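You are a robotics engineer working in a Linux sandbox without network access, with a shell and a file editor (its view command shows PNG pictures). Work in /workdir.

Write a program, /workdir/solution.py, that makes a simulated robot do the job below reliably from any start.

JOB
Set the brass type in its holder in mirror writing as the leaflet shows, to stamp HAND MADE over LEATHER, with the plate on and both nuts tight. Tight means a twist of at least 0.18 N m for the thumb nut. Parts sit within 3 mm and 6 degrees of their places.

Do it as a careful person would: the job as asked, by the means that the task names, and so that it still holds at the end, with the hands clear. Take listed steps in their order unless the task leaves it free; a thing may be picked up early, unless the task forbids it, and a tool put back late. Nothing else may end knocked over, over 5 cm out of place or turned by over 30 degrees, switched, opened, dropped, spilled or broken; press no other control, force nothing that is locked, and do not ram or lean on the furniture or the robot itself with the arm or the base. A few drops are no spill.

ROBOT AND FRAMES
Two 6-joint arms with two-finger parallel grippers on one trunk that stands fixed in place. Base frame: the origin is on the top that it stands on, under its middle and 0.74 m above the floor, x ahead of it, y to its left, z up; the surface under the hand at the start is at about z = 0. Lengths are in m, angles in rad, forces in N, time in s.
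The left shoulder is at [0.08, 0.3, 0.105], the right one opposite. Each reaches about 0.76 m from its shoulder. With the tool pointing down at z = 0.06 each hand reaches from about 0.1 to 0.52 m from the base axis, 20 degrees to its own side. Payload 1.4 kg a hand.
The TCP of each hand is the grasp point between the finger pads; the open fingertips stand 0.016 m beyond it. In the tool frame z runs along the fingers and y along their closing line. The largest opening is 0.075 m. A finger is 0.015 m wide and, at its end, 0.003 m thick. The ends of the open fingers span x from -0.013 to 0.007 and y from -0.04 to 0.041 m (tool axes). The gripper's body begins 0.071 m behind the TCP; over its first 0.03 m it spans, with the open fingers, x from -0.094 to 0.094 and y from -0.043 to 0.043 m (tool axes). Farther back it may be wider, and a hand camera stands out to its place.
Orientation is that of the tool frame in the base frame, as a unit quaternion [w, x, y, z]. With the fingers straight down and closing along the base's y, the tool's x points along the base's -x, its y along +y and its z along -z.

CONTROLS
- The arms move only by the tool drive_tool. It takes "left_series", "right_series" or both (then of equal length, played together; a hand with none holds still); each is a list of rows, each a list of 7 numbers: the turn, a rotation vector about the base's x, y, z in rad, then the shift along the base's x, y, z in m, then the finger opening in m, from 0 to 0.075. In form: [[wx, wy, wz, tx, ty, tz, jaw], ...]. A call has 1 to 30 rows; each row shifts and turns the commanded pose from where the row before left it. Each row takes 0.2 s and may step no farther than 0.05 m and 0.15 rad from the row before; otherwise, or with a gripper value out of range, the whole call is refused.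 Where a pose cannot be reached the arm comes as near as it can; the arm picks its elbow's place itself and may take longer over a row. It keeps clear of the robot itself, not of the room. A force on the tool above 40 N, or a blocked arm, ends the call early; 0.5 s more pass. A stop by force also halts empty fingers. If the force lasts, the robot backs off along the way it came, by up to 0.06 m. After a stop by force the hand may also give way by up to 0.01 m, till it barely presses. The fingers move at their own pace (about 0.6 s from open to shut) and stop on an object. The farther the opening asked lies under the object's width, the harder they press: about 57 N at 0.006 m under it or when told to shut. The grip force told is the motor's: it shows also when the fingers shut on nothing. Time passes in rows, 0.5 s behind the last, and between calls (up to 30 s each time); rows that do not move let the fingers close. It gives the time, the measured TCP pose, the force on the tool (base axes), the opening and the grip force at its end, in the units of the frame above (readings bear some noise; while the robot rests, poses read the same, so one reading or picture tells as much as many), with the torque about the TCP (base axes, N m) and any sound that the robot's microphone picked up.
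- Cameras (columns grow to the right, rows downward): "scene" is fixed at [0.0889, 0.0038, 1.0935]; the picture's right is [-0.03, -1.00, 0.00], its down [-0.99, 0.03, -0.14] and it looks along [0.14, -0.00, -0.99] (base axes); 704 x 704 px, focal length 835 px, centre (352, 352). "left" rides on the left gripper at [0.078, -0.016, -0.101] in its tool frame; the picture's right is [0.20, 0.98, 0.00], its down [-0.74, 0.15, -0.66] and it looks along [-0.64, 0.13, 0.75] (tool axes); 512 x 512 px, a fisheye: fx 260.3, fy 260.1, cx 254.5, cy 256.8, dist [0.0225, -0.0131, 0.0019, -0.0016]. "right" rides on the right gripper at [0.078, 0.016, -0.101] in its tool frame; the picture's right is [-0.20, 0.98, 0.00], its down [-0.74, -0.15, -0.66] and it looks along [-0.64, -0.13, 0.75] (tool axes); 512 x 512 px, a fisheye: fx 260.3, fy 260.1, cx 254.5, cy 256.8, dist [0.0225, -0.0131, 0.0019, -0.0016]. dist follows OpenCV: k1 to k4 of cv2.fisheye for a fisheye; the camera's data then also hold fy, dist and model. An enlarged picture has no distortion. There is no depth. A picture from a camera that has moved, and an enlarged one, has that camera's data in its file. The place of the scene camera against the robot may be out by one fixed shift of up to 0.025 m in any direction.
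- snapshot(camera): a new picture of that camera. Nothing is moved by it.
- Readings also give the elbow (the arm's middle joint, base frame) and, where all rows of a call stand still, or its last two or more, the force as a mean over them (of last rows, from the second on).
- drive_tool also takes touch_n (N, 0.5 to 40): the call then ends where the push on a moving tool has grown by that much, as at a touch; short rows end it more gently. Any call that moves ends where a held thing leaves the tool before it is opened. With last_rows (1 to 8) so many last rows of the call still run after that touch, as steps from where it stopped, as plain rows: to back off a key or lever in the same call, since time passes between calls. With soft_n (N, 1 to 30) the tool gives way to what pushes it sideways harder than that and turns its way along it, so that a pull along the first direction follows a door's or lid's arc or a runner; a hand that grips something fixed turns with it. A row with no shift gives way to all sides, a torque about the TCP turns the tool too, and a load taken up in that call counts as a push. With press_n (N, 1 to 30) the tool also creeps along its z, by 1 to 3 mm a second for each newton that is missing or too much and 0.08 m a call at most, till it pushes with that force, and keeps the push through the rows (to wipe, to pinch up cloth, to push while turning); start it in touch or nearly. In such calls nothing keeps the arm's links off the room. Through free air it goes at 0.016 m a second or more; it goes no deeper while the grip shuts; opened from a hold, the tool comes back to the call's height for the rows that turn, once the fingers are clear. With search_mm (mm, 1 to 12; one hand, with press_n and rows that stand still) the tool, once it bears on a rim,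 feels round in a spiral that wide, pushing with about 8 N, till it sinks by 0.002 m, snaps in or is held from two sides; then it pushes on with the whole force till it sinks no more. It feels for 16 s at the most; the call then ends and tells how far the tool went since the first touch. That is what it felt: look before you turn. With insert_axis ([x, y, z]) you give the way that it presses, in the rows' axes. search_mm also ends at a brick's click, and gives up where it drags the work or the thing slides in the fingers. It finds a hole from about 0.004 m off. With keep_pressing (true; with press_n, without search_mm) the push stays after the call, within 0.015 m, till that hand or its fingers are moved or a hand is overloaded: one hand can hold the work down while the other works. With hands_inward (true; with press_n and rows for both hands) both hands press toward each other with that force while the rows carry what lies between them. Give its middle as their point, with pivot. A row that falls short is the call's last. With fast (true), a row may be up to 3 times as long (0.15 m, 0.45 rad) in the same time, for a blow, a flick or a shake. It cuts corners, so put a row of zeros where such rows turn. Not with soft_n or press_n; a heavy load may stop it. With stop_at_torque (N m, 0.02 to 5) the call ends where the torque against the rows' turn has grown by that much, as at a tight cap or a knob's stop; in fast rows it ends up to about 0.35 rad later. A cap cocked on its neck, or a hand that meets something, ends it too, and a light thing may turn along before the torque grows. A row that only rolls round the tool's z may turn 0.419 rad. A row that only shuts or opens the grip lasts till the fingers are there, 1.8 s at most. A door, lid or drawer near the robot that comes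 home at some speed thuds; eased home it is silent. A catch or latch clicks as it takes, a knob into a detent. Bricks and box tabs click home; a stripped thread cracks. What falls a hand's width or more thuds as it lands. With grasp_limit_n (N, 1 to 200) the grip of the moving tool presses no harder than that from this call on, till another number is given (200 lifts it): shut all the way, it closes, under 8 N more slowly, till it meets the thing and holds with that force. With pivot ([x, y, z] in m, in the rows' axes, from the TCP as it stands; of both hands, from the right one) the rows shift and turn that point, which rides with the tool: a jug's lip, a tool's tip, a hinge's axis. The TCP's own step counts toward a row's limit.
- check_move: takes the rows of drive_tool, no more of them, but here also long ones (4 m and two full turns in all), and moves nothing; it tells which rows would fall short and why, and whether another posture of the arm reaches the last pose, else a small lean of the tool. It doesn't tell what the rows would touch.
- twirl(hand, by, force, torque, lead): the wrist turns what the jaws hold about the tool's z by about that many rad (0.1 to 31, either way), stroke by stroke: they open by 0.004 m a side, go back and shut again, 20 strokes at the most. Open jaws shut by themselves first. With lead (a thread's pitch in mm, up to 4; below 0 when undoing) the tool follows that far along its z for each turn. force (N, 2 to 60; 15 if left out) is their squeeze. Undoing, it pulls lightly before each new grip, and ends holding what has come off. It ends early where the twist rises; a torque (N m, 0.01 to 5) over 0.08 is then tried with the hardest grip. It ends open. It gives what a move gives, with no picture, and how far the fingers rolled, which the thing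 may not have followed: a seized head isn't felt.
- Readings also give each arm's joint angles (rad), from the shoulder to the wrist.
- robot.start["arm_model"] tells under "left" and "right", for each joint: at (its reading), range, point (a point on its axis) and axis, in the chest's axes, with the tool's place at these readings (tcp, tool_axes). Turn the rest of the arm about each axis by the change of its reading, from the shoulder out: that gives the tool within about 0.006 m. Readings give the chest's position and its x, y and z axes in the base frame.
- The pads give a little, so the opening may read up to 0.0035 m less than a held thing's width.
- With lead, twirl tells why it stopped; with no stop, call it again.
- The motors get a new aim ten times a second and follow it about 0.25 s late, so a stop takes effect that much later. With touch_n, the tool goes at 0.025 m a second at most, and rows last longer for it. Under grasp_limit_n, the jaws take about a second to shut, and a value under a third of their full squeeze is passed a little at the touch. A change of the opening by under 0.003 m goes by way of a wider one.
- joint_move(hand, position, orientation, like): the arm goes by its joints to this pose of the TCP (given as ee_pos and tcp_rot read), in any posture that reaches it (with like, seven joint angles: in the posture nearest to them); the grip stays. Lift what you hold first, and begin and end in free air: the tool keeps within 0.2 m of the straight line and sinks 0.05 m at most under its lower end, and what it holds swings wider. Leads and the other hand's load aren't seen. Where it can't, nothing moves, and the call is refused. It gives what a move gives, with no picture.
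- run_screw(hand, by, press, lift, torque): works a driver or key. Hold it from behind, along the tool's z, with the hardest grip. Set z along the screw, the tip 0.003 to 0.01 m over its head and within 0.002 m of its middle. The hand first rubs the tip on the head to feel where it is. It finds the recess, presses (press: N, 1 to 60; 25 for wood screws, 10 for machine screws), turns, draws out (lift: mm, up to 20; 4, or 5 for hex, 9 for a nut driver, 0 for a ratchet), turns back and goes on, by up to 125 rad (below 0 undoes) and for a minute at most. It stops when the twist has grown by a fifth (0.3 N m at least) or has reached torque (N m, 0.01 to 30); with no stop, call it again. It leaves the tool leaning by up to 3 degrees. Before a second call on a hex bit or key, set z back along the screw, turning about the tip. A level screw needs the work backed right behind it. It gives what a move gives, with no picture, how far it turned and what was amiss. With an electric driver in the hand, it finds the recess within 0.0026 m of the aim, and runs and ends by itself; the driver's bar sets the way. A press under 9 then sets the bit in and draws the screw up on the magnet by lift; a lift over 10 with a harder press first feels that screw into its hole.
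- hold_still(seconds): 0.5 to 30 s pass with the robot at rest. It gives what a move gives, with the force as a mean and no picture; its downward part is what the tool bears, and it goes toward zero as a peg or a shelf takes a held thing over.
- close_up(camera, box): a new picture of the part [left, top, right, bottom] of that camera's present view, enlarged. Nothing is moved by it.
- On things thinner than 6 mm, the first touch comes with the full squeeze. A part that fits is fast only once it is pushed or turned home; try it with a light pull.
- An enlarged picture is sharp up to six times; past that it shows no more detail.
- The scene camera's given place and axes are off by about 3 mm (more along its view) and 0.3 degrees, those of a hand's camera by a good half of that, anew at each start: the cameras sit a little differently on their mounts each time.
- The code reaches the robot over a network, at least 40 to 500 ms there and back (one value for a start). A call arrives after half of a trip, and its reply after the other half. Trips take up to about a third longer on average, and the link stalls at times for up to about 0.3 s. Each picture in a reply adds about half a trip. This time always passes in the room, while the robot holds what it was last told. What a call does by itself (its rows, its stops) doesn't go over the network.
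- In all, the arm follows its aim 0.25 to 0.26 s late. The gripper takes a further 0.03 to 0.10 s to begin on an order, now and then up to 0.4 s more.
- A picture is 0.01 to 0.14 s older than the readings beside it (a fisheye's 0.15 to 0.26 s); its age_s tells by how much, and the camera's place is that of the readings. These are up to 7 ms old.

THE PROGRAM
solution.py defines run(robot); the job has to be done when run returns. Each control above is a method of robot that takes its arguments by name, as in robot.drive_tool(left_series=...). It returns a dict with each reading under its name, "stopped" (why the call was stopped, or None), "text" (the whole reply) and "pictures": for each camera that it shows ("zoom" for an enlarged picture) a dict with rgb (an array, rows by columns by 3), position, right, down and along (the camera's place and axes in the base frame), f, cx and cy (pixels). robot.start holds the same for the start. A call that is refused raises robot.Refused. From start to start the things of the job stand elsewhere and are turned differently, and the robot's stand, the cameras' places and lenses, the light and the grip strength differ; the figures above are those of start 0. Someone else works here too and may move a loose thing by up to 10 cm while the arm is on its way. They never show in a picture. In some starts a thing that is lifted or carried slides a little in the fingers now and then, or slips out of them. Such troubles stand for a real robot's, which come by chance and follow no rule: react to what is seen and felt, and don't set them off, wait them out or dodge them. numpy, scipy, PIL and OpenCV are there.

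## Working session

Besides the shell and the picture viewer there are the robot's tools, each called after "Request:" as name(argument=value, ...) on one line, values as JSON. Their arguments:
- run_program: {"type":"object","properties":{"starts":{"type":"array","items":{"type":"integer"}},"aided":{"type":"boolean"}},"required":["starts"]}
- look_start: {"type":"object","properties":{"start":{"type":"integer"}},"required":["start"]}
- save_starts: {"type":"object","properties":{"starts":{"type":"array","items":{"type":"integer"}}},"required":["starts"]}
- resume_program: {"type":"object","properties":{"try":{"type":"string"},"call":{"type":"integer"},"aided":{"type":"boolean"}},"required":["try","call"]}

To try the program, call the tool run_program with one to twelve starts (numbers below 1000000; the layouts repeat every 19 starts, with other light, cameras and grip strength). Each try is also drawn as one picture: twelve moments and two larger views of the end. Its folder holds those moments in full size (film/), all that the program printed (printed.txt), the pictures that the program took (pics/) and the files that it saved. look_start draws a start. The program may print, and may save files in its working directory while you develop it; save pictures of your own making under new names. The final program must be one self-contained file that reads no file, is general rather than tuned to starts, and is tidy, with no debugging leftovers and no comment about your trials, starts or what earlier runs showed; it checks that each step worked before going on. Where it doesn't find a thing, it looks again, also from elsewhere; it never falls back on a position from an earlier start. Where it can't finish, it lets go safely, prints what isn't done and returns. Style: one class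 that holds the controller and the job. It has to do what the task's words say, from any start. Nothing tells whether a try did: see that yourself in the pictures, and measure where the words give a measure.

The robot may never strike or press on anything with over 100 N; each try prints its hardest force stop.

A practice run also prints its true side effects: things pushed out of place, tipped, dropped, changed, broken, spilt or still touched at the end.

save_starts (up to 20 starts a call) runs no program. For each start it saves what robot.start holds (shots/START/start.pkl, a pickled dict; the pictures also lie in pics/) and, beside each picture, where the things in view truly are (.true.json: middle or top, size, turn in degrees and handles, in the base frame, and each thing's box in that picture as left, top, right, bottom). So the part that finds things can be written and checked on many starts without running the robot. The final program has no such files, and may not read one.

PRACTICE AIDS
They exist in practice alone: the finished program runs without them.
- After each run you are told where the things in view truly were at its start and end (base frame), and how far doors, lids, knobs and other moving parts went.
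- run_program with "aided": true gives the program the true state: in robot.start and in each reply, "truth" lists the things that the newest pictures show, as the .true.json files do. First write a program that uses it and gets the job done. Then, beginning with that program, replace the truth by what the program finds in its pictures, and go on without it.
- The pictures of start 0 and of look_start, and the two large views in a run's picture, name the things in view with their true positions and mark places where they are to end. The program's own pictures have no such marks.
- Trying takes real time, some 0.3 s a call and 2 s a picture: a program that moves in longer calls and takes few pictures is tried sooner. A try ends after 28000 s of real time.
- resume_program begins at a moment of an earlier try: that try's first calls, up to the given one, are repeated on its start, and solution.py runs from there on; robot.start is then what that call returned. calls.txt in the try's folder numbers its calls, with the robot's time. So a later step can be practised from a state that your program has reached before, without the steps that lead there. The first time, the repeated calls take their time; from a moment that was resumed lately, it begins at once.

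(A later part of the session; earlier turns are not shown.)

```bash
cd /workdir && cat src/h_look.py
```

```text
    # ------------------------------------------------------------ looking

    def picture(self, name, lens, points=None, rim=0):
        """A camera's whole view, or the part of it round the points, short of its rim, enlarged."""
        if points is None:
            return view_of(self.robot.snapshot(camera=name)["pictures"][name])
        uv = pixels(lens, points).clip(rim, lens.size - rim)
        half = max(np.ptp(uv, axis=0).max() / 2, lens.size[0] / 12 + 1)
        middle = ((uv.max(0) + uv.min(0)) / 2).clip(rim + half, lens.size - rim - half)
        corners = [int(b) for b in (*(middle - half), *(middle + half))]
        return view_of(self.robot.close_up(camera=name, box=corners)["pictures"]["zoom"])

    def look(self, arm, points=None):
        """A picture from the hand, with the fingers as all that blocks it."""
        view = self.picture(arm.name, changed(arm.lens, pose=true_camera(arm, arm.q)), points, rim=70)
        arm.q = joint_angles(arm.side, view.read @ inv(arm.mount))
        view.pose, view.tool = true_camera(arm, arm.q), true_tool(arm, arm.q)
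        view.blockers = finger_solids(view.tool, arm.held.width if arm.held else arm.width)
        return view

    def among(self, view, middle, half, without=None):
        """The view with whatever stands between the camera and the place round middle as blockers."""
        probes = middle + box_corners(*[np.linspace(-half, half, 5)] * 3)
        solids = placed(np.eye(4), self.solids(without), -0.0005)
        near = [s for s in solids if hidden(placed(np.eye(4), [s], half / 4), probes, view.pose[:3, 3]).any()]
        decoys = outlines_of([part for part in self.parts if part is not without], 0.002) + placed(self.leaflet, LEAFLET.solids)
        decoys += placed(self.holder, self.mounted(plate=False), 0.002) + placed(np.eye(4), view.blockers, 0.002)
        return changed(view, blockers=view.blockers + placed(np.eye(4), near, -0.001), decoys=decoys)

    def dressed_holder(self):
        """The holder's edges, with those of what has been put on it."""
        lines = [apply(PIECE_SEATS[pocket], loop(o, PIECE_FACE)) for pocket in self.filled for o in OUTLINES[POCKETS[pocket]]]
        lines += [apply(PLATE_SEAT, loop(o, z)) for o in PLATE_OUTLINES for z in (0, -PLATE_THICKNESS) if self.plate_on]
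        solids = [s for pocket in self.filled for s in placed(PIECE_SEATS[pocket], PIECES[None].solids, 0.0012)]
        solids += placed(PLATE_SEAT, PLATE.solids) * self.plate_on
        solids += [s for stud in self.nuts_on for s in placed(NUT_SEATS[stud], [NUT_KIND.box], 0.002)]
        return with_edges(HOLDER, lines, 0.003, solids)

    def orient_holder(self, sightings):
        """Turns the empty holder's pose round if the gap shows in the other row."""
        votes = sum(way * refine([view], MIDDLE_POCKET, T @ half, spread(1e-4, 0.01), 0).share
                    for view, T in sightings for way, half in ((1, np.eye(4)), (-1, HALF_TURN)))
        note("holder votes %.2f of %d" % (votes, len(sightings)))
        if votes < 0 and not self.filled:
            self.holder = self.holder @ HALF_TURN

    def scene_views(self):
        """The scene camera's whole view and enlarged tiles of the table; the first time, finds the fixed things."""
        whole = self.picture("scene", None)
        whole.pose = self.scene_shift @ whole.read
        first = self.leaflet is None
        if first:
            fit = find_slab(whole)
            if fit.share < 0.5:
                raise Trouble("the slab is not found")
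            self.slab = fit.pose
        tiles, half = [], np.array([0.15, 0.12])
        for middle in box_corners((-0.19, 0.09), np.linspace(-0.44, 0.44, 5), (0,))[:, :2] + self.slab[:2, 3]:
            corners = box_corners(*zip(middle - half - 0.015, middle + half + 0.015), (0, 0.03))
            if in_view(whole, pixels(whole, box_corners(*np.linspace(middle - half, middle + half, 5).T, (0,)))).any():
                tiles.append(changed(self.picture("scene", whole, corners), low=middle - half, high=middle + half))
        if first:
            slab = refine(tiles, SLAB, self.slab, spread(0.01, (0.2, 0.2, 2)), 0.002).pose
            self.scene_shift = shift(z=SLAB_TOP - slab[2, 3]) @ self.scene_shift
            self.slab = levelled(pose(slab[:3, :3], (*slab[:2, 3], SLAB_TOP)))
        for view in [whole, *tiles]:
            view.pose = self.scene_shift @ view.read
        if first:
            fit = find_leaflet(whole, self.slab)
            if fit.share < 0.5:
                raise Trouble("the leaflet is not found")
            self.leaflet = fit.pose
        for view in [whole, *tiles]:
            view.blockers = placed(self.leaflet, LEAFLET.solids, 0.002) + placed(self.slab, SLAB.solids, -0.002) \
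                + self.stands()[:-1] + [s for arm in self.arms for s in arm_solids(arm)]
        return whole, tiles

    def find_holder(self, whole, tiles):
        """Looks for the holder in a whole view and its enlarged tiles; tells whether it is there."""
        shape, fits = self.dressed_holder(), []
        if self.holder is not None and still_there(tiles, shape, self.holder):
            return True
        for fit in find_long_part(whole, tiles, shape, self.slab, 360 if self.filled else 180):
            T = bedded(whole, self.slab, fit.pose)
            fits.append(changed(refine(fit.views, shape, T, spread((0.01, 0.01, 0.003), (0.7, 0.7, 2)), 0.0015),
                                views=fit.views))
        fit = best_of(fits)
        note("holder", [round(f.share, 2) for f in fits])
        if fit.share < 0.5:
            return False
        before, self.holder = self.holder, bedded(whole, self.slab, fit.pose)
        if before is not None and apart(before, self.holder) < 0.01 and before[:3, 0] @ self.holder[:3, 0] < -0.99:
            self.holder = self.holder @ HALF_TURN
        elif before is None or apart(before, self.holder) >= 0.01:
            self.orient_holder([(view, fit.pose) for view in fit.views])
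        return True

    def overviews(self):
        """Each half of the slab as a hand's camera shows it from high up."""
        for arm in self.arms:
            for q in self.viewpoints(arm, apply(self.slab, (-0.12 * arm.side, 0, 0.08)), 0.06)[:1]:
                self.park(but=arm)
                self.travel(arm, q, WIDE_OPEN)
                yield self.look(arm)

    def survey(self):
        """Looks the whole table over: with the scene camera, and with the hands' for what that does not show."""
        self.park()
        whole, tiles = self.scene_views()
        if not self.plate_on and not (self.plate and self.plate.on_bars and still_there(tiles, PLATE, self.plate.pose)):
            self.plate = find_plate(whole, tiles, self.slab)
        on_top = [self.plate] if self.plate and not self.plate_on and not self.plate.on_bars else []
        masked = [changed(view, blockers=view.blockers + outlines_of(on_top, 0.001)) for view in [whole, *tiles]]
        if not self.find_holder(masked[0], masked[1:]) and not any(self.find_holder(view, [view]) for view in self.overviews()):
            raise Trouble("the holder is not found")
        for view in tiles:
            view.blockers += placed(self.holder, HOLDER.solids[:1] + self.mounted(), 0.001)
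            view.blockers += outlines_of([self.plate] if self.plate and not self.plate_on else [], 0.001)
        found = [part for part in small_parts(tiles, self.slab)
                 if all(np.linalg.norm((part.pose[:3, 3] - place)[:2]) > 0.008 for place in self.doubted)]
        before, self.parts = self.parts, found
        for part in before:
            if part.seen_close and self.lacking(part.kind) > 0 and all(apart(part.pose, p.pose) > 0.016 for p in found):
                self.parts.append(part)
        note("survey", [k.name for k in self.missing()], [(p.letter or p.kind.name, p.pose[:3, 3].round(3).tolist()) for p in self.parts])
        for arm in self.arms:
            if not arm.calibrated:
                self.calibrate(arm)
        for view in self.overviews() if self.plate is None else ():
            if plate := find_plate(view, [view], self.slab):
                self.plate = plate
                break
        self.sweep(tiles)
        stock = [*SPARES, *(letter for pocket, letter in POCKETS.items() if pocket not in self.filled)]
        letters = [part.letter for part in self.parts]
        for part in self.parts:
            if not part.seen_close and letters.count(part.letter) > stock.count(part.letter):
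                part.letter = None

    def lacking(self, kind):
        """How many parts of this kind are not accounted for."""
        loose = len(POCKETS) + len(SPARES) - len(self.filled) if kind is PIECE_KIND else len(STUDS) - len(self.nuts_on)
        return loose - sum(part.kind is kind for part in self.parts)

    def missing(self):
        return [kind for kind in (PIECE_KIND, NUT_KIND) if self.lacking(kind) > 0]

    def forget(self, part, near=None):
        """Strikes a part off the loose ones; if it is lost, it is looked for near that place first."""
        self.parts = [other for other in self.parts if other is not part]
        self.doubted += [] if near is None else [near]

    def viewpoints(self, arm, point, margin):
        """Joint readings at which the hand's camera looks down on the point, the steepest first."""
        room, found = self.obstacles(arm), []
        angles = np.arange(8) * np.pi / 4 + min(1.0, 5 * self.unrest) * self.random.random()
        for lean, heading, roll in itertools.product((0.15, 0.45, 0.75), angles, angles):
            R = rz(heading) @ ry(lean) @ DOWN @ rz(roll)
            q = readings_for(arm, pose(R, point + R @ (0.035, 0, -0.14)))
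            if leeway(q) > 0.15 and self.clearance(arm, q, WIDE_OPEN, room) > margin:
                eye = true_camera(arm, q)[:3, 3]
                if (steep := unit(eye - point)[2]) > 0.6 and not hidden(self.solids(), point[None] + 0.02 * UP, eye)[0]:
                    found.append((steep, q))
        return [q for _, q in sorted(found, key=lambda f: -f[0])]

    def nearest_viewpoints(self, point):
        """The arm that is best placed to look at the point, and its viewpoints."""
        for arm in sorted(self.arms, key=lambda arm: 0.12 * arm.parked - arm.side * point[1]):
            if options := self.viewpoints(arm, point, 0.025):
                return arm, options
        return None, []

    def calibrate(self, arm):
        """Finds how far the arm truly is from its readings, from views of the holder and the plate."""
        tilt = 0.1 if self.holder[2, 2] > 0.9999 else 0.5
        marks = [Record(shape=self.dressed_holder(), pose=self.holder, cov=spread((0.001, 0.001, 0.0005), (tilt, tilt, 0.2)))]
        if self.plate and self.plate.on_bars and not self.plate_on:
            marks.append(Record(shape=PLATE, pose=self.plate.pose, cov=spread((0.0015, 0.0015, 0.0007), 0.25)))
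        places = [apply(mark.pose, (x, 0, 0)) for mark in marks for x in (0, -0.08, 0.08)]
        options = [q for place in places for q in self.viewpoints(arm, place, 0.045)]
        views, sightings, agree = [], [], []

        def sighted(view, *doubt):
            found = []
            for k, mark in enumerate(marks):
                view.pose = true_camera(arm, view.q)
                fit = find_near(view, mark.shape, mark.pose, *doubt)
                note("cal", arm.name, k, "share %.2f" % fit.share, getattr(fit, "count", 0), (twist_of(inv(mark.pose) @ fit.pose) * MMDEG).round(1) if fit.share else "")
                if fit.share > 0.65 and fit.count > 150:
                    found.append((view.q, k, changed(fit, pose=inv(view.pose) @ fit.pose, view=view)))
            return found

        self.park(but=arm)
        while options and len(views) < 12 and len({id(q) for (q, _, _), good in zip(sightings, agree) if good}) < 6:
            self.travel(arm, max(options, key=lambda q: min(np.linalg.norm((q - view.q) * (2, 2, 2, 1, 1, 0.7))
                                                            for view in views)) if views else options[0], WIDE_OPEN)
            views.append(changed(self.look(arm), q=arm.q))
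            views[-1].blockers += placed(self.leaflet, LEAFLET.solids) + self.stands()[:-1]
            shot("cal", views[-1], [])
            sightings += sighted(views[-1], *((0.018, 3.5, 200) if sum(agree) < 6 else (0.008, 2, 80)))
            agree = solve_arm(arm, marks, sightings)
        sightings = [sighting for view in views for sighting in sighted(view, 0.003, 0.7, 10)]
        agree = solve_arm(arm, marks, sightings)
        note("calibrated", np.array(agree, int), (arm.error * 1000).round(0))
        if len({id(q) for (q, _, _), good in zip(sightings, agree) if good}) < 4:
            arm.error, arm.from_world = np.zeros_like(arm.error), np.eye(4)
            raise Trouble(f"the {arm.name} arm is not calibrated")
        self.orient_holder([(fit.view, fit.view.pose @ fit.pose) for _, k, fit in sightings if k == 0])
        arm.calibrated = True

    def sweep(self, views):
        """Looks with the hands' cameras till nothing is missing: where a part was lost, and where these views show nothing."""
        cells = apply(self.slab, box_corners(np.arange(-0.5, 0.51, 0.025), np.arange(-0.3, 0.23, 0.025), (0,)))
        cells[:, 2] = floor_under(self.slab, cells) + 0.008
        cells = cells[(distance(self.stands() + placed(self.leaflet, LEAFLET.solids), cells) > 0.005) & (cells[:, 0] > 0.0)]
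        under = distance(self.solids(), cells) < 0.003
        cells[under, 2] = 0.04

        def shown(view):
            inside = ((cells[:, :2] > view.low) & (cells[:, :2] < view.high)).all(1)
            return inside & np.all([in_sight(view, cells + d) for d in box_corners(*[(-0.01, 0.01)] * 2, (0.004,))], axis=0)

        likely = np.where(np.any([shown(view) for view in views], axis=0) | under, 0.01, 1.0)
        likely *= np.exp(-np.maximum(beyond(self.slab, SLAB_HALF, cells) - 0.05, 0) / 0.03)
        for place in self.doubted[-2:]:
            likely += 5 * np.exp(-np.linalg.norm((cells - place)[:, :2], axis=1) / 0.04)
        near = np.linalg.norm(cells[:, None, :2] - cells[:, :2], axis=2)
        for _ in range(24):
            worth = (near < 0.06) @ likely
            if not self.missing() or worth.max() < 1.5 and self.wanted():
                break
            current = next((arm.side for arm in self.arms if not arm.parked), 0)
            k = np.argmax(worth * np.where(cells[:, 1] * current < -0.08, 0.4, 1))
            arm, options = self.nearest_viewpoints(cells[k])
            if options:
                self.park(but=arm)
                self.travel(arm, options[int(min(self.unrest, 0.6) * self.random.random() * len(options))], WIDE_OPEN)
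                view = self.look(arm, cells[k] + at_height(ring(0.095), 0.01))
                view = changed(self.among(view, cells[k], 0.1), low=cells[k, :2] - 0.09, high=cells[k, :2] + 0.09)
                self.add_parts(view)
                likely[shown(view)] *= 0.03
            likely *= np.interp(near[k], (0.03, 0.06, 0.08), (0.1, 0.4, 1))

    def add_parts(self, view):
        """Adds the missing parts that a hand's view shows."""
        found = [part for part in small_parts([view], self.slab) if all(apart(part.pose, p.pose) > 0.016 for p in self.parts)]
        self.parts += found
        strays = [part for kind in self.missing() if (part := stray_part(view, kind, found))]
        self.parts += strays
        for part in found + strays:
            part.seen_close = True
        note("sweep", ((view.low + view.high) / 2).round(3), [(p.letter or p.kind.name, p.askew, p.pose[:3, 3].round(3).tolist()) for p in found + strays])
        shot("sweep", view, [(p.kind.shape, p.pose) for p in found + strays])

    def relocate(self, arm, part):
        """Finds a loose part anew from close by."""
        kind, before, middle = part.kind, part.pose, part.pose[:3, 3]
        if kind is PLATE_KIND:
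            fit = find_near(view := self.look(arm), PLATE, before, 0.006, 1.5 if part.on_bars else 4, 40 if part.on_bars else 160)
            fit.score, fit.letter = fit.share, None
        else:
            view = self.among(self.look(arm, middle + box_corners(*[(-0.024, 0.024)] * 3)), middle, 0.03, part)
            fit = part_at(view, kind, middle, self.slab, 0.016, FROM_HAND)
            tipped = part_askew(view, kind, middle, 0.012) if part.askew or fit.score < 0.65 else fit
            part.askew = tipped.score > fit.score + 0.08
            fit = tipped if part.askew else fit
        note("relocate", part.letter, getattr(fit, "letter", 0), "score %.2f" % fit.score, (twist_of(inv(before) @ fit.pose) * MMDEG).round(1) if fit.score > 0 else "", "ASKEW" * bool(part.askew))
        shot("rel", view, [(PIECES[fit.letter] if kind is PIECE_KIND else kind.shape, fit.pose)] if fit.score > 0 else [])
        if fit.score < kind.least_score:
            self.forget(part, middle)
            raise Trouble(f"a {kind.name} is not where it was")
        part.pose, part.seen_close = fit.pose, True
        if part.letter and not fit.letter and angle(before[:3, 2], fit.pose[:3, 2]) < 0.5:
            part.pose = fit.pose @ (HALF_TURN if before[:3, 1] @ fit.pose[:3, 1] < 0 else np.eye(4))
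        else:
            part.letter = fit.letter
        if kind is not PLATE_KIND and not part.askew:
            lowest = apply(part.pose, kind.corners)[:, 2].min()
            above = lowest - min((0.0, SLAB_TOP), key=lambda floor: abs(lowest - floor))
            part.pose = pose(part.pose[:3, :3], along_ray(view, part.pose[:3, 3], part.pose[2, 3] - above))
            note("above %.1f" % (above * 1000), "moved", ((part.pose - before)[:3, 3] * 1000).round(1))

    def look_closer(self, parts):
        """Measures one of the parts from close by, for want of a way to take any of them."""
        for part in parts:
            arm, options = self.nearest_viewpoints(part.pose[:3, 3]) if not part.seen_close else (None, [])
            if options:
                self.park(but=arm)
                self.travel(arm, options[len(options) // 3], WIDE_OPEN)
                return self.relocate(arm, part)
        raise Trouble("no part that is needed is found within reach")

    def fit_held(self, arm, view):
        """Measures how the part sits in the fingers, unless it still shows where it was measured."""
        held, kind = arm.held, arm.held.part.kind
        shape, upright, pad = shape_of(held.part), pose(DOWN), shift(*DOWN @ PAD)
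        near, T = in_frame(view, upright @ inv(view.tool)), upright @ held.pose
        if held.share:
            fit = refine([near], shape, T, spread(0.00008, 0.2), 0)
            note("same %.2f of %.2f" % (fit.share, held.share), (twist_of(inv(T) @ fit.pose) * MMDEG).round(2))
            if fit.share > held.share - 0.13:
                return
        cell, doubt = max(0.0004, pixel_size(near, T[:3, 3])), sighted_spread(near, T, 0.003, 0.0002, 0.3)
        fit = best_of(refine([near], shape, B, doubt, 0.0008, T) for _, B in [(0, T), *search(near, shape, [T], 0.004, cell, 1)])
        note("held near %.2f" % fit.share)
        if fit.share < 0.82:
            poses = [shift(z=dz) @ pad @ pose(ry(a)) @ inv(pad) @ T for dz in (0, -0.003, 0.003, -0.007)
                     for a in np.radians(np.arange(-45, 46, 3 if kind is PLATE_KIND else 5))]
            slid = [refine([near], shape, B, upright_spread(B, (0.003, 0.002, 0.003), (1, 4, 1)), 0.0012)
                    for _, B in search(near, shape, poses, 0.012, cell, 8)]
            fit = max([fit, *slid], key=lambda other: (other.share - 0.06 * (other is not fit)) * other.count ** 0.25)
        note("held share %.2f n %d" % (fit.share, fit.count), (twist_of(inv(held.pose) @ inv(upright) @ fit.pose) * MMDEG).round(2), "y %.2f" % (1000 * fit.pose[1, 3]))
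        if fit.share < 0.5:
            shot("heldbad", view, [(shape, view.tool @ held.pose)])
            raise Trouble(f"the {kind.name} is not seen in the fingers")
        held.pose, held.share = inv(upright) @ fit.pose, fit.share

    def inspect(self, arm):
        """Looks at the part that has been picked up, and reads its letter where the face shows."""
        held, part = arm.held, arm.held.part
        T = true_tool(arm, arm.q) @ held.pose
        view = self.look(arm, None if part.kind is PLATE_KIND else T[:3, 3] + box_corners(*[(-0.02, 0.02)] * 3))
        self.fit_held(arm, view)
        T = view.tool @ held.pose
        shot("held", view, [(shape_of(part), T)])
        if part.kind is PIECE_KIND and T[:3, 2] @ unit(view.pose[:3, 3] - T[:3, 3]) > 0.35:
            likeness, letter, turned = read_letter(view, T)[0]
            note("held letter", part.letter, letter, "%.2f" % likeness)
            if likeness > 0.75 and abs(turned[:3, 0] @ T[:3, 0]) > 0.9:
                part.letter, held.pose = letter, inv(view.tool) @ turned

    def fit_holder(self, view):
        fit = find_near(view, self.dressed_holder(), self.holder, 0.003, 0.7, 8)
        note("holder share %.2f" % fit.share, getattr(fit, "count", 0), (twist_of(inv(self.holder) @ fit.pose) * MMDEG).round(2) if fit.share else "")
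        if fit.share < 0.5:
            shot("holderbad", view, [(self.dressed_holder(), self.holder)])
            raise Trouble("the holder is not where it was")
        self.holder = fit.pose

    def sight(self, arm, seat):
        """Measures the held part and the holder in one picture; gives the part's pose over its seat."""
        held, part = arm.held, arm.held.part
        middle = (true_tool(arm, arm.q) @ held.pose)[:3, 3]
        points = np.r_[middle + box_corners(*[(-0.016, 0.016)] * 3),
                       apply(self.holder, seat[:3, 3] * (1, 1, 0) + at_height(ring(0.042), 0))]
        view = self.look(arm, None if part.kind is PLATE_KIND else points)
        self.fit_held(arm, view if part.kind is PLATE_KIND else self.among(view, middle, 0.02, part))
        T = view.tool @ held.pose
        self.fit_holder(changed(view, blockers=view.blockers + placed(T, part.kind.shape.solids, 0.0007)))
        shot("sight", view, [(shape_of(part), T), (self.dressed_holder(), self.holder)])
        return inv(self.holder @ seat) @ view.tool @ held.fix @ held.pose

    def check_pockets(self, arm, pockets):
        """Makes sure with the hand's camera that each of these pockets has the right piece home in it."""
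        view = self.look(arm, apply(self.holder, at_height(ring(0.05, centre=np.mean(pockets, axis=0)), 0.005)))
        self.fit_holder(view)
        for pocket in pockets:
            T, letter = self.holder @ PIECE_SEATS[pocket], POCKETS[pocket]
            others = [s for other in self.filled - {pocket} for s in placed(PIECE_SEATS[other], PIECES[None].solids)]
            among = changed(view, blockers=view.blockers + placed(self.holder, others + HOLDER.solids))
            fit = refine([among], PIECES[letter], T, spread((0.002, 0.002, 0.0001), 1), 0.001)
            off, guesses = twist_of(inv(T) @ fit.pose), read_letter(view, fit.pose)
            likeness = max(value for value, same, B in guesses if same == letter and B[:3, 0] @ T[:3, 0] > 0.9)
            note("seated", letter, "share %.2f" % fit.share, (off * MMDEG).round(2), "%.2f" % likeness, guesses[0][1], "%.2f" % guesses[0][0])
            if fit.share < 0.55 or abs(off[:3]).max() > 0.0018 or np.linalg.norm(off[3:]) > 0.08 \
                    or guesses[0][0] > max(0.75, likeness + 0.1):
                shot("seatedbad", view, [(PIECES[letter], fit.pose)])
                self.filled.remove(pocket)
                self.doubted.append(T[:3, 3])
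        shot("seated", view, [(self.dressed_holder(), self.holder)])
        if not self.filled >= set(pockets):
            raise Trouble("a piece is not home in its pocket")

    def check_plate(self, arm):
        """Makes sure with the hand's camera that the plate lies flat on the holder."""
        view = self.look(arm)
        self.fit_holder(changed(view, blockers=view.blockers + placed(self.holder @ PLATE_SEAT, PLATE.solids, 0.001)))
        view.blockers += placed(self.holder, self.mounted() + HOLDER.solids)
        fit = find_near(view, PLATE, self.holder @ PLATE_SEAT, 0.002, 0.7, 10)
        corners = apply(inv(self.holder @ PLATE_SEAT) @ fit.pose, PLATE_KIND.corners) if fit.share > 0.5 else np.inf
        note("plate share %.2f" % fit.share, fit.share and (twist_of(inv(self.holder @ PLATE_SEAT) @ fit.pose) * MMDEG).round(2))
        shot("plate", view, [(PLATE, fit.pose)] if fit.share else [])
        if abs(corners - PLATE_KIND.corners).max() > 0.003:
            raise Trouble("the plate is not flat on the holder")
        self.plate_on = True

    def nut_height(self, arm, stud):
        """How high the nut on this stud stands over the plate."""
        view = self.look(arm, apply(self.holder, at_height(ring(0.06, centre=stud), 0.005)))
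        self.fit_holder(view)
        seat = self.holder @ NUT_SEATS[stud]
        fit = best_of(refine([view], NUT, seat @ shift(z=z), spread((0.0007, 0.0007, 0.002), 1), 0.001)
                      for z in np.arange(0, 0.009, 0.0015))
        note("nut share %.2f" % fit.share, (twist_of(inv(seat) @ fit.pose) * MMDEG).round(2))
        shot("nut", view, [(NUT, fit.pose), (self.dressed_holder(), self.holder)])
        if fit.share < 0.5:
            del self.nuts_on[stud]
            self.doubted.append(seat[:3, 3])
            raise Trouble("a nut is not on its stud")
        return (inv(seat) @ fit.pose)[2, 3]
```

```bash
cd /workdir && cat src/i_plan.py src/j_job.py
```

```text
    # ------------------------------------------------------------ planning

    def seats(self, part):
        """The free seats on the holder that the part may take, as (place, pose)."""
        if part.kind is PLATE_KIND:
            return [(None, PLATE_SEAT), (None, PLATE_SEAT @ HALF_TURN)]
        if part.kind is NUT_KIND:
            return [(stud, seat @ pose(R)) for stud, seat in NUT_SEATS.items() if stud not in self.nuts_on
                    for R in headings(np.eye(3), 360, 30)]
        turns = [np.eye(4)] + [HALF_TURN] * (part.letter in SAME_HALF_TURNED)
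        free = [pocket for pocket, letter in POCKETS.items() if pocket not in self.filled and part.letter in (letter, None)]
        return [(pocket, PIECE_SEATS[pocket] @ T) for pocket in free[:3] for T in turns]

    def stages(self, part):
        """The ways of putting the part down, at the freest spot of each zone of the table."""
        kind = part.kind
        local = box_corners(np.arange(-0.32, 0.321, 0.01), np.arange(-0.23, 0.1, 0.01), (0,))
        cells = apply(self.slab, local)
        cells[:, 2] = floor_under(self.slab, cells)
        things = [s for s in self.solids(part) if distance([s], apply(self.slab, (0, 0, -0.006))) > 0]
        room = stacked(things + placed(self.slab, BARS))
        free = np.minimum(gaps(room, cells + 0.011 * UP), abs(beyond(self.slab, SLAB_HALF, cells)) + 0.012)
        worth = np.minimum(free, 0.06) - 0.05 * np.linalg.norm(cells - self.holder[:3, 3], axis=1)
        worth += self.unrest * 0.02 * self.random.random(len(cells))
        zones = (local[:, 0] + 0.325) // 0.13 * 2 + (local[:, 1] > -SLAB_HALF[1])
        best = [np.argmax(np.where(zones == zone, worth, -1)) for zone in np.unique(zones)]
        radius = np.linalg.norm(kind.corners[:, :2], axis=1).max()
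        return [Record(pose=resting(kind.corners, R, cells[k], cells[k, 2]), rest=rest, floor=cells[k, 2],
                       cost=0.5 * np.linalg.norm(cells[k] - part.pose[:3, 3]) + 0.01 / min(free[k], 0.06))
                for k in best if free[k] > radius + 0.02
                for rest, base in enumerate(kind.rests[:3]) for R in headings(base, 360, 30)]

    def strain(self, arm, T, opening, room):
        """How near to its limits and to obstacles the arm comes on its way down to T; infinite if too near."""
        low = readings_for(arm, T)
        if leeway(low) < 0.07 or leeway(high := readings_for(arm, shift(z=HOVER) @ T)) < 0.07:
            return np.inf
        gap = np.inf
        for q in (low, 0.7 * low + 0.3 * high, high):
            if (gap := min(gap, self.clearance(arm, q, opening, room))) < 0.0005:
                return np.inf
        failed = sum(math.exp(-8 * ((q - high) ** 2).sum()) for other, q in self.shunned if other == arm.name)
        return 0.04 / min(leeway(low), leeway(high)) + 0.0006 / gap + 35 * max(0.0, 0.055 - elbow_room(arm, low)) \
            + 1.5 * failed + self.unrest * self.random.random()

    def best_target(self, task, arm, grip, moves):
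        """The cheapest place for a part in this grip: its seat, or a stage from which fewer moves seat it."""
        best, kind = Record(cost=np.inf), task.part.kind
        if moves == 1:
            for place, seat in self.seats(task.part):
                R = seat[:3, :3] @ grip.pose[:3, :3]
                if abs(R[2, 1]) < 0.2 and kind.leans[0] < math.atan2(-R[2, 0], -R[2, 2]) < kind.leans[1]:
                    T = self.holder @ shift(z=kind.release) @ seat @ grip.pose
                    cost = max(self.strain(arm, T, grip.width + more, task.room) for more in (-0.002, 0.008))
                    best = Record(cost=cost, place=place, seat=seat) if cost < best.cost else best
            return best
        for stage in task.stages:
            known = task.costs.get(key := (id(stage), moves - 1), moves - 2)
            if stage.rest and moves == 2 or 1 + stage.cost + known >= best.cost:
                continue
            for T in settings_down(kind, stage, grip.pose):
                cost = 1 + stage.cost + 2 * angle(T[:3, 2], stage.pose[:3, 2]) ** 2
                if cost + known < best.cost:
                    cost += self.strain(arm, T @ grip.pose, grip.width + GAP, task.room)
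                if cost + known < best.cost:
                    if key not in task.costs:
                        task.costs[key] = known = self.best_grip(task, stage.pose, kind.grips[stage.rest], moves - 1).cost
                    best = Record(cost=cost + known, stage=stage, pose=T, seat=None) if cost + known < best.cost else best
        return best

    def best_grip(self, task, T, grips, moves, from_here=False):
        """The cheapest grip on the part at the pose T from which that many moves seat it."""
        best = Record(cost=np.inf)
        for grip, arm in itertools.product(sorted(grips, key=lambda grip: grip.cost), self.arms):
            key, cost = (id(grip.plain), arm.name, moves), grip.cost
            if cost + task.costs.get(key, moves - 1) >= best.cost:
                continue
            if from_here:
                cost += 0.4 * arm.parked + 0.06 * abs(readings_for(arm, T @ grip.approach) - arm.q).sum()
            cost += self.strain(arm, T @ grip.approach, grip.opening, task.room)
            if cost + moves - 1 < best.cost:
                if key not in task.costs:
                    task.costs[key] = self.best_target(task, arm, grip.plain, moves).cost
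                if cost + task.costs[key] < best.cost:
                    best = Record(cost=cost + task.costs[key], part=task.part, arm=arm, grip=grip, moves=moves)
        return best

    def task_for(self, part, moves, slack=0.0):
        """What planning needs to know about one part; slack is how far the fingers may brush what is there."""
        return Record(part=part, room=self.obstacles(without=part) + np.float32((0, 0, 0, slack)), costs={},
                      stages=self.stages(part) if moves > 1 else [])

    def plan(self, parts):
        """The part that takes the fewest moves, with the arm and the grip for the first of them; or None."""
        for cramped, moves in itertools.product((False, True), (1, 2, 3, 4)):
            best = Record(cost=np.inf)
            for part in sorted(parts, key=lambda part: min(apart(part.pose, true_tool(arm, arm.q)) + arm.parked
                                                           for arm in self.arms)):
                grips = grips_on(part.kind, part.pose[:3, :3])
                grips = cramped_grips(grips, part.pose[2, :3]) if cramped else grips
                best = min(best, self.best_grip(self.task_for(part, moves), part.pose, grips, moves, True),
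                           key=lambda plan: plan.cost)
                if moves > 1 and best.cost < np.inf:
                    break
            if best.cost < np.inf:
                return best
        return None

    def target_for(self, arm, first=1):
        """Where the held part goes next."""
        held = arm.held
        grip = Record(pose=inv(held.pose), width=held.width)
        for moves, slack in itertools.product(range(first, 5), (0, 0.002)):
            best = self.best_target(self.task_for(held.part, moves, slack if moves > 1 else slack / 2), arm, grip, moves)
            if best.cost < np.inf:
                return best
        return None

    def stroke_round(self, stud):
        """The arm that can turn farthest round a stud, and its tool's poses on the holder for one such stroke."""
        room, strokes = self.obstacles(), []
        poses = [NUT_SEATS[stud] @ pose(rz(-a)) @ NUT_GRIP for a in np.arange(0, 4 * np.pi, 0.135)]
        for arm in self.arms:
            runs = itertools.groupby(poses, lambda T: self.strain(arm, self.holder @ T, NUT_OPENING, room) < np.inf)
            strokes += [(arm, list(run)[1:-1]) for free, run in runs if free]
        arm, stroke = max(strokes, key=lambda s: len(s[1]) * (1.3 - 0.3 * s[0].parked), default=(None, []))
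        note("stroke", arm and arm.name, len(stroke))
        if len(stroke) < 7:
            raise Trouble("a nut is out of reach")
        return arm, stroke

    # ------------------------------------------------------------ handling

    def take(self, plan):
        """Picks the planned part up; gives the arm, or None if a closer look tells against it."""
        part = plan.part
        for _ in range(4):
            arm = plan.arm
            self.park(but=arm)
            note("take", part.letter or part.kind.name, arm.name, "moves", plan.moves, "cost %.2f" % plan.cost, part.pose[:3, 3].round(3), "tool", tool_note(part.pose @ plan.grip.approach))
            self.hover(arm, part.pose @ plan.grip.approach, plan.grip.opening)
            self.relocate(arm, part)
            if not self.seats(part) or (plan := self.plan([part])) is None:
                return None
            T = part.pose @ plan.grip.approach
            way = twist_of(inv(true_tool(arm, arm.q)) @ shift(z=LOOKOUT) @ T)
            if plan.arm is arm and np.linalg.norm(way[:3]) < 0.02 and np.linalg.norm(way[3:]) < 0.3:
                break
        else:
            raise Trouble(f"no grip on a {part.kind.name} is settled on")
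        arm.aim, arm.jaw = arm.q, plan.grip.opening
        self.come_down(arm, T)
        off = self.home_in(arm, T)
        note("down off", (twist_of(inv(T) @ true_tool(arm, arm.q)) * MMDEG).round(1))
        if np.linalg.norm(off[:3]) > 0.0045:
            raise Trouble(f"the fingers did not get round a {part.kind.name}")
        self.grip(arm, 0.0)
        note("width %.1f of %.1f" % (arm.width * 1000, plan.grip.width * 1000))
        if not -0.005 < arm.width - plan.grip.width < 0.0045:
            self.grip(arm, plan.grip.opening)
            raise Trouble(f"the grip missed a {part.kind.name}")
        arm.held = Record(part=part, pose=twist(off * (1, 0, 1, 0, 1, 0)) @ inv(plan.grip.pose), width=plan.grip.width,
                          share=0.0, fix=np.eye(4), taken_at=T)
        self.lift(arm, HOVER)
        self.inspect(arm)
        return arm

    def let_go(self, arm, opening):
        """Opens the fingers by that much and lifts the hand clear."""
        opening, arm.held = min(arm.held.width + opening, WIDE_OPEN), None
        self.grip(arm, opening)
        self.lift(arm, LOOKOUT + 0.005)

    def put_down(self, arm, target):
        """Stands the held part on the table and finds it again there."""
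        part, T = arm.held.part, target.pose @ inv(arm.held.pose)
        note("stage", target.stage.rest, target.pose[:3, 3].round(3), "tip %.0f" % np.degrees(angle(target.pose[:3, 2], target.stage.pose[:3, 2])), tool_note(T))
        self.hover(arm, T)
        self.inspect(arm)
        T = target.pose @ inv(arm.held.pose)
        self.come_down(arm, T, 0.004)
        if apart(true_tool(arm, arm.q), T) > 0.009:
            raise Trouble("something is in the way where a part was to stand")
        self.move(arm, shift(z=-0.002) @ T, step=0.003)
        note("set down at", (twist_of(inv(T) @ true_tool(arm, arm.q)) * MMDEG).round(1))
        part.pose, part.askew = target.stage.pose, False
        self.let_go(arm, GAP)
        self.relocate(arm, part)

    @staticmethod
    def fix_distance(arm, high):
        """Corrects the held part's distance from the camera, as it seems that much higher than what it stands on."""
        if abs(high) < 0.004:
            tool, eye = true_tool(arm, arm.q), changed(arm.lens, pose=true_camera(arm, arm.q))
            T = tool @ arm.held.fix @ arm.held.pose
            arm.held.fix = inv(tool) @ pose(T[:3, :3], along_ray(eye, T[:3, 3], T[2, 3] - high)) @ inv(arm.held.pose)

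    def ease_in(self, arm, seat):
        """Dips one corner of the held piece into its pocket, slides it up to the walls there and rights it."""
        room, grip = self.obstacles(arm), arm.held.pose

        def readings(T):
            return readings_for(arm, self.holder @ T @ inv(grip))

        def offset():
            return (inv(self.holder @ seat) @ true_tool(arm, arm.q) @ grip)[:3, 3]

        def freedom(corner):
            q = readings(eased(seat, corner, 0, 0, 0.007, 1))
            return min(self.clearance(arm, q, arm.width, room), 0.04 * leeway(q))

        corners = sorted(itertools.product((1, -1), repeat=2), key=freedom, reverse=True)
        corners = [corner for corner in corners if freedom(corner) > -0.001] or corners[:1]
        self.hover(arm, self.holder @ seat @ inv(grip))
        for attempt in range(6):
            self.sight(arm, seat)
            arm.aim, grip, corner = arm.q, arm.held.pose, corners[attempt % len(corners)]
            self.come_down(arm, self.holder @ seat @ inv(grip), POCKET_DEPTH + 0.004)
            lag = offset()[2] - POCKET_DEPTH - 0.004
            note("over", (offset() * 1000).round(1), corner, "%.4f" % freedom(corner))
            if lag < 0.005:
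                arm.aim, farther = (arm.aim + arm.q) / 2, 1 + 0.15 * attempt
                deeper = max(0.0, lag / 2) + 0.0007 * attempt
                self.follow(arm, [readings(eased(seat, corner, max(x, x * farther), max(y, y * farther),
                                                 z - deeper * (z < POCKET_DEPTH), lean)) for x, y, z, lean in EASING])
                note("eased", (offset() * 1000).round(1))
                if offset()[2] < PIECE_KIND.inside and abs(offset()[:2]).max() < 0.005:
                    return
                shot("blocked", self.look(arm, (T := true_tool(arm, arm.q) @ grip)[:3, 3] + box_corners(*[(-0.025, 0.025)] * 3)), [(shape_of(arm.held.part), T), (self.dressed_holder(), self.holder)])
            self.lift(arm, LOOKOUT - (inv(self.holder @ seat) @ true_tool(arm, arm.aim) @ grip)[2, 3], 0.008)
        raise Trouble("a piece does not go into its pocket")

    def lower_on(self, arm, seat):
        """Lowers the held plate or nut over the studs, steering by the hand's camera."""
        kind = arm.held.part.kind
        feet = kind.corners[kind.corners[:, 2] < kind.corners[:, 2].min() + 1e-4]

        def seated():
            return self.holder @ seat @ inv(arm.held.fix @ arm.held.pose)

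        self.hover(arm, seated())
        self.sight(arm, seat)
        arm.aim, pushes = arm.q, 0
        for attempt in range(14):
            aside = np.r_[np.zeros((2, 2)), ring(0.0012, 6)[[0, 3, 1, 4, 2, 5]]][pushes % 8]
            self.come_down(arm, self.holder @ shift(*aside) @ inv(self.holder) @ seated(), kind.entry + 0.003)
            over = self.sight(arm, seat)
            miss = abs(apply(seat @ over, feet) - apply(seat, feet) - (*aside, 0))[:, :2].max()
            note("over", (twist_of(over) * MMDEG).round(2), "miss %.2f" % (miss * 1000))
            arm.aim = (arm.aim + arm.q) / 2
            if miss > 0.001 + 0.0001 * attempt:
                continue
            self.move(arm, shift(*self.holder[:3, 2] * (kind.release - over[2, 3])) @ true_tool(arm, arm.aim), step=0.003)
            over, pushes = self.sight(arm, seat), pushes + 1
            note("pushed", (twist_of(over) * MMDEG).round(2))
            if over[2, 3] < kind.inside and abs(over[:2, 3]).max() < 0.002:
                return
            if kind is NUT_KIND:
                self.fix_distance(arm, over[2, 3] - kind.entry)
        raise Trouble(f"a {kind.name} does not go on")

    def set_piece(self, arm, target):
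        part = arm.held.part
        self.ease_in(arm, target.seat)
        self.forget(part)
        self.filled.add(target.place)
        self.let_go(arm, 0.008)
        self.check_pockets(arm, [target.place])

    def proofread(self):
        """Looks over all the type in the holder, a third at a time."""
        for x in (-0.057, 0, 0.057):
            middle = apply(self.holder, (x, 0, 0.01))
            arm, options = self.nearest_viewpoints(middle)
            if not options:
                continue
            self.park(but=arm)
            self.travel(arm, options[len(options) // 3], WIDE_OPEN)
            self.check_pockets(arm, [pocket for pocket in POCKETS if abs(pocket[0] - x) < 0.02])

    def set_plate(self, arm, target):
        self.lower_on(arm, target.seat)
        self.plate.pose, self.plate.on_bars = self.holder @ target.seat, False
        self.let_go(arm, 0.012)
        self.check_plate(arm)

    def set_nut(self, arm, target):
        part = arm.held.part
        self.lower_on(arm, target.seat)
        self.forget(part)
        self.nuts_on[target.place] = False
        self.let_go(arm, GAP)

    def spin(self, arm, path):
        """Turns the nut through one stroke with a light grip and goes back; tells whether it ran free."""
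        self.grip(arm, 0.0, force=12)
        if arm.width < 2 * NUT_RADIUS - 0.005:
            raise Trouble("the grip missed the nut on its stud")
        free = self.follow(arm, path[1:], stop_at_torque=0.12)
        k = np.argmin(np.linalg.norm(path - arm.q, axis=1))
        note("stroke", free, k, len(path), "%.1f" % (arm.width * 1000), (twist_of(inv(true_tool(arm, path[k])) @ true_tool(arm, arm.q)) * MMDEG).round(1), arm.torque)
        self.grip(arm, NUT_OPENING)
        self.follow(arm, path[k::-1])
        return free

    def firm_up(self, arm, path):
        """Turns the nut on in small steps with the full grip; tells whether the wrist has felt it tight."""
        self.grip(arm, 0.0)
        twists, tight = [], False
        for q in np.linspace(path[:-1], path[1:], 4, endpoint=False, axis=1).reshape(-1, 6)[1:32]:
            if not self.follow(arm, [q]):
                break
            twists.append(arm.torque @ self.holder[:3, 2])
            if tight := len(twists) > 1 and np.mean(twists[-2:]) > FIRM or sum(t > ENOUGH for t in twists) > 5:
                break
        note("firm", tight, np.round(twists, 2))
        self.follow(arm, [arm.q])
        self.grip(arm, NUT_OPENING)
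        return tight

    def tighten(self, stud):
        """Runs the nut down its stud till it is snug on the plate, and then makes it tight."""
        arm, stroke = self.stroke_round(stud)
        self.park(but=arm)
        self.hover(arm, self.holder @ stroke[0], NUT_OPENING)
        snug = tight = False
        for _ in range(10):
            down = self.nut_height(arm, stud) < 0.0025
            if tight and down:
                self.nuts_on[stud] = True
                return
            path, arm.aim = np.array([readings_for(arm, self.holder @ T) for T in stroke]), arm.q
            self.come_down(arm, self.holder @ stroke[0])
            self.home_in(arm, self.holder @ stroke[0])
            if snug and down:
                snug, tight = False, self.firm_up(arm, path)
            else:
                if snug:        # it binds high on the stud: back it off, so that the thread takes anew
                    self.follow(arm, path[1:])
                    self.spin(arm, path[::-1])
                    self.follow(arm, path[-2::-1])
                snug, tight = not all(self.spin(arm, path) for _ in range(3)), False
            self.lift(arm, LOOKOUT)
        raise Trouble("a nut does not become tight")

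    # ------------------------------------------------------------ the job

    def wanted(self):
        """The parts that may be handled next: the type first, then the plate, then the nuts."""
        if len(self.filled) < len(POCKETS):
            pieces = [part for part in self.parts if part.kind is PIECE_KIND and self.seats(part)]
            read = [part for part in pieces if part.letter]
            return read if len(read) >= len(POCKETS) - len(self.filled) else pieces
        if not self.plate_on:
            return [self.plate] if self.plate else []
        return [part for part in self.parts if part.kind is NUT_KIND]

    def undone(self):
        """What is still to do, in words."""
        empty = [letter for pocket, letter in POCKETS.items() if pocket not in self.filled]
        loose = len(STUDS) - sum(self.nuts_on.values())
        return [f"set the type {' '.join(empty)}"] * bool(empty) + ["put the plate on"] * (not self.plate_on) \
            + [f"tighten {loose} of the nuts"] * bool(loose)

    def step(self):
        """Tightens a nut, or moves one part: into its seat, or to where it can be gripped for that."""
        if loose := [stud for stud, tight in self.nuts_on.items() if not tight]:
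            return self.tighten(loose[0])
        parts = self.wanted()
        if any(part.kind is PLATE_KIND and part.on_bars for part in parts):
            self.proofread()
        if (plan := self.plan([part for part in parts if part.askew]) or self.plan(parts)) is None:
            return self.look_closer(parts)
        if (arm := self.take(plan)) is None:
            return
        part = arm.held.part
        unread = part.kind is PIECE_KIND and part.letter is None
        if (target := self.target_for(arm, 1 + unread)) is None:
            raise Trouble(f"there is no place for a {part.kind.name} as it is held")
        if target.seat is None:
            self.put_down(arm, target)
        else:
            note("seat", target.place, tool_note(self.holder @ target.seat @ inv(arm.held.pose)))
            {"piece": self.set_piece, "plate": self.set_plate, "nut": self.set_nut}[part.kind.name](arm, target)

    def recover(self):
        """Brings the hands up after a step has failed, and puts what they hold back where it was taken."""
        for arm in self.arms:
            arm.aim = arm.q
            if not arm.parked and true_tool(arm, arm.q)[2, 3] < 0.085:
                if not arm.held and arm.jaw == 0 and arm.width > 0.004:
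                    self.grip(arm, arm.width + GAP)
                self.move(arm, shift(z=0.035) @ true_tool(arm, arm.q))
            if arm.held:
                self.hover(arm, arm.held.taken_at)
                self.come_down(arm, arm.held.taken_at, 0.002)
                self.let_go(arm, GAP)

    def attempt(self, *actions):
        """Does the actions in turn; tells whether all have worked."""
        try:
            for action in actions:
                action()
        except (Trouble, self.robot.Refused) as trouble:
            note("TROUBLE", trouble)
            self.last_trouble = str(trouble)
            self.shunned += [(arm.name, arm.q) for arm in self.arms if not arm.parked]
            return False
        return True

    def run(self):
        self.attempt(self.swing_aside)
        in_order, furthest, idle = False, 0, 0
        while self.undone() and idle < PATIENCE:
            in_order = self.attempt(self.step) if in_order else self.attempt(self.recover, self.survey)
            progress = len(self.filled) + self.plate_on + sum(1 + tight for tight in self.nuts_on.values())
            furthest, idle = max(furthest, progress), 0 if progress > furthest else idle + 1
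            self.unrest = 0.08 * max(0, idle - 2)
        if not self.attempt(self.recover, self.park):
            self.attempt(self.recover, self.park)
        print(f"Not done: {'; '.join(self.undone())} ({self.last_trouble})." if self.undone()
              else "The type is set, the plate is on and both nuts are tight.")


def run(robot):
    TypeSetter(robot).run()
```

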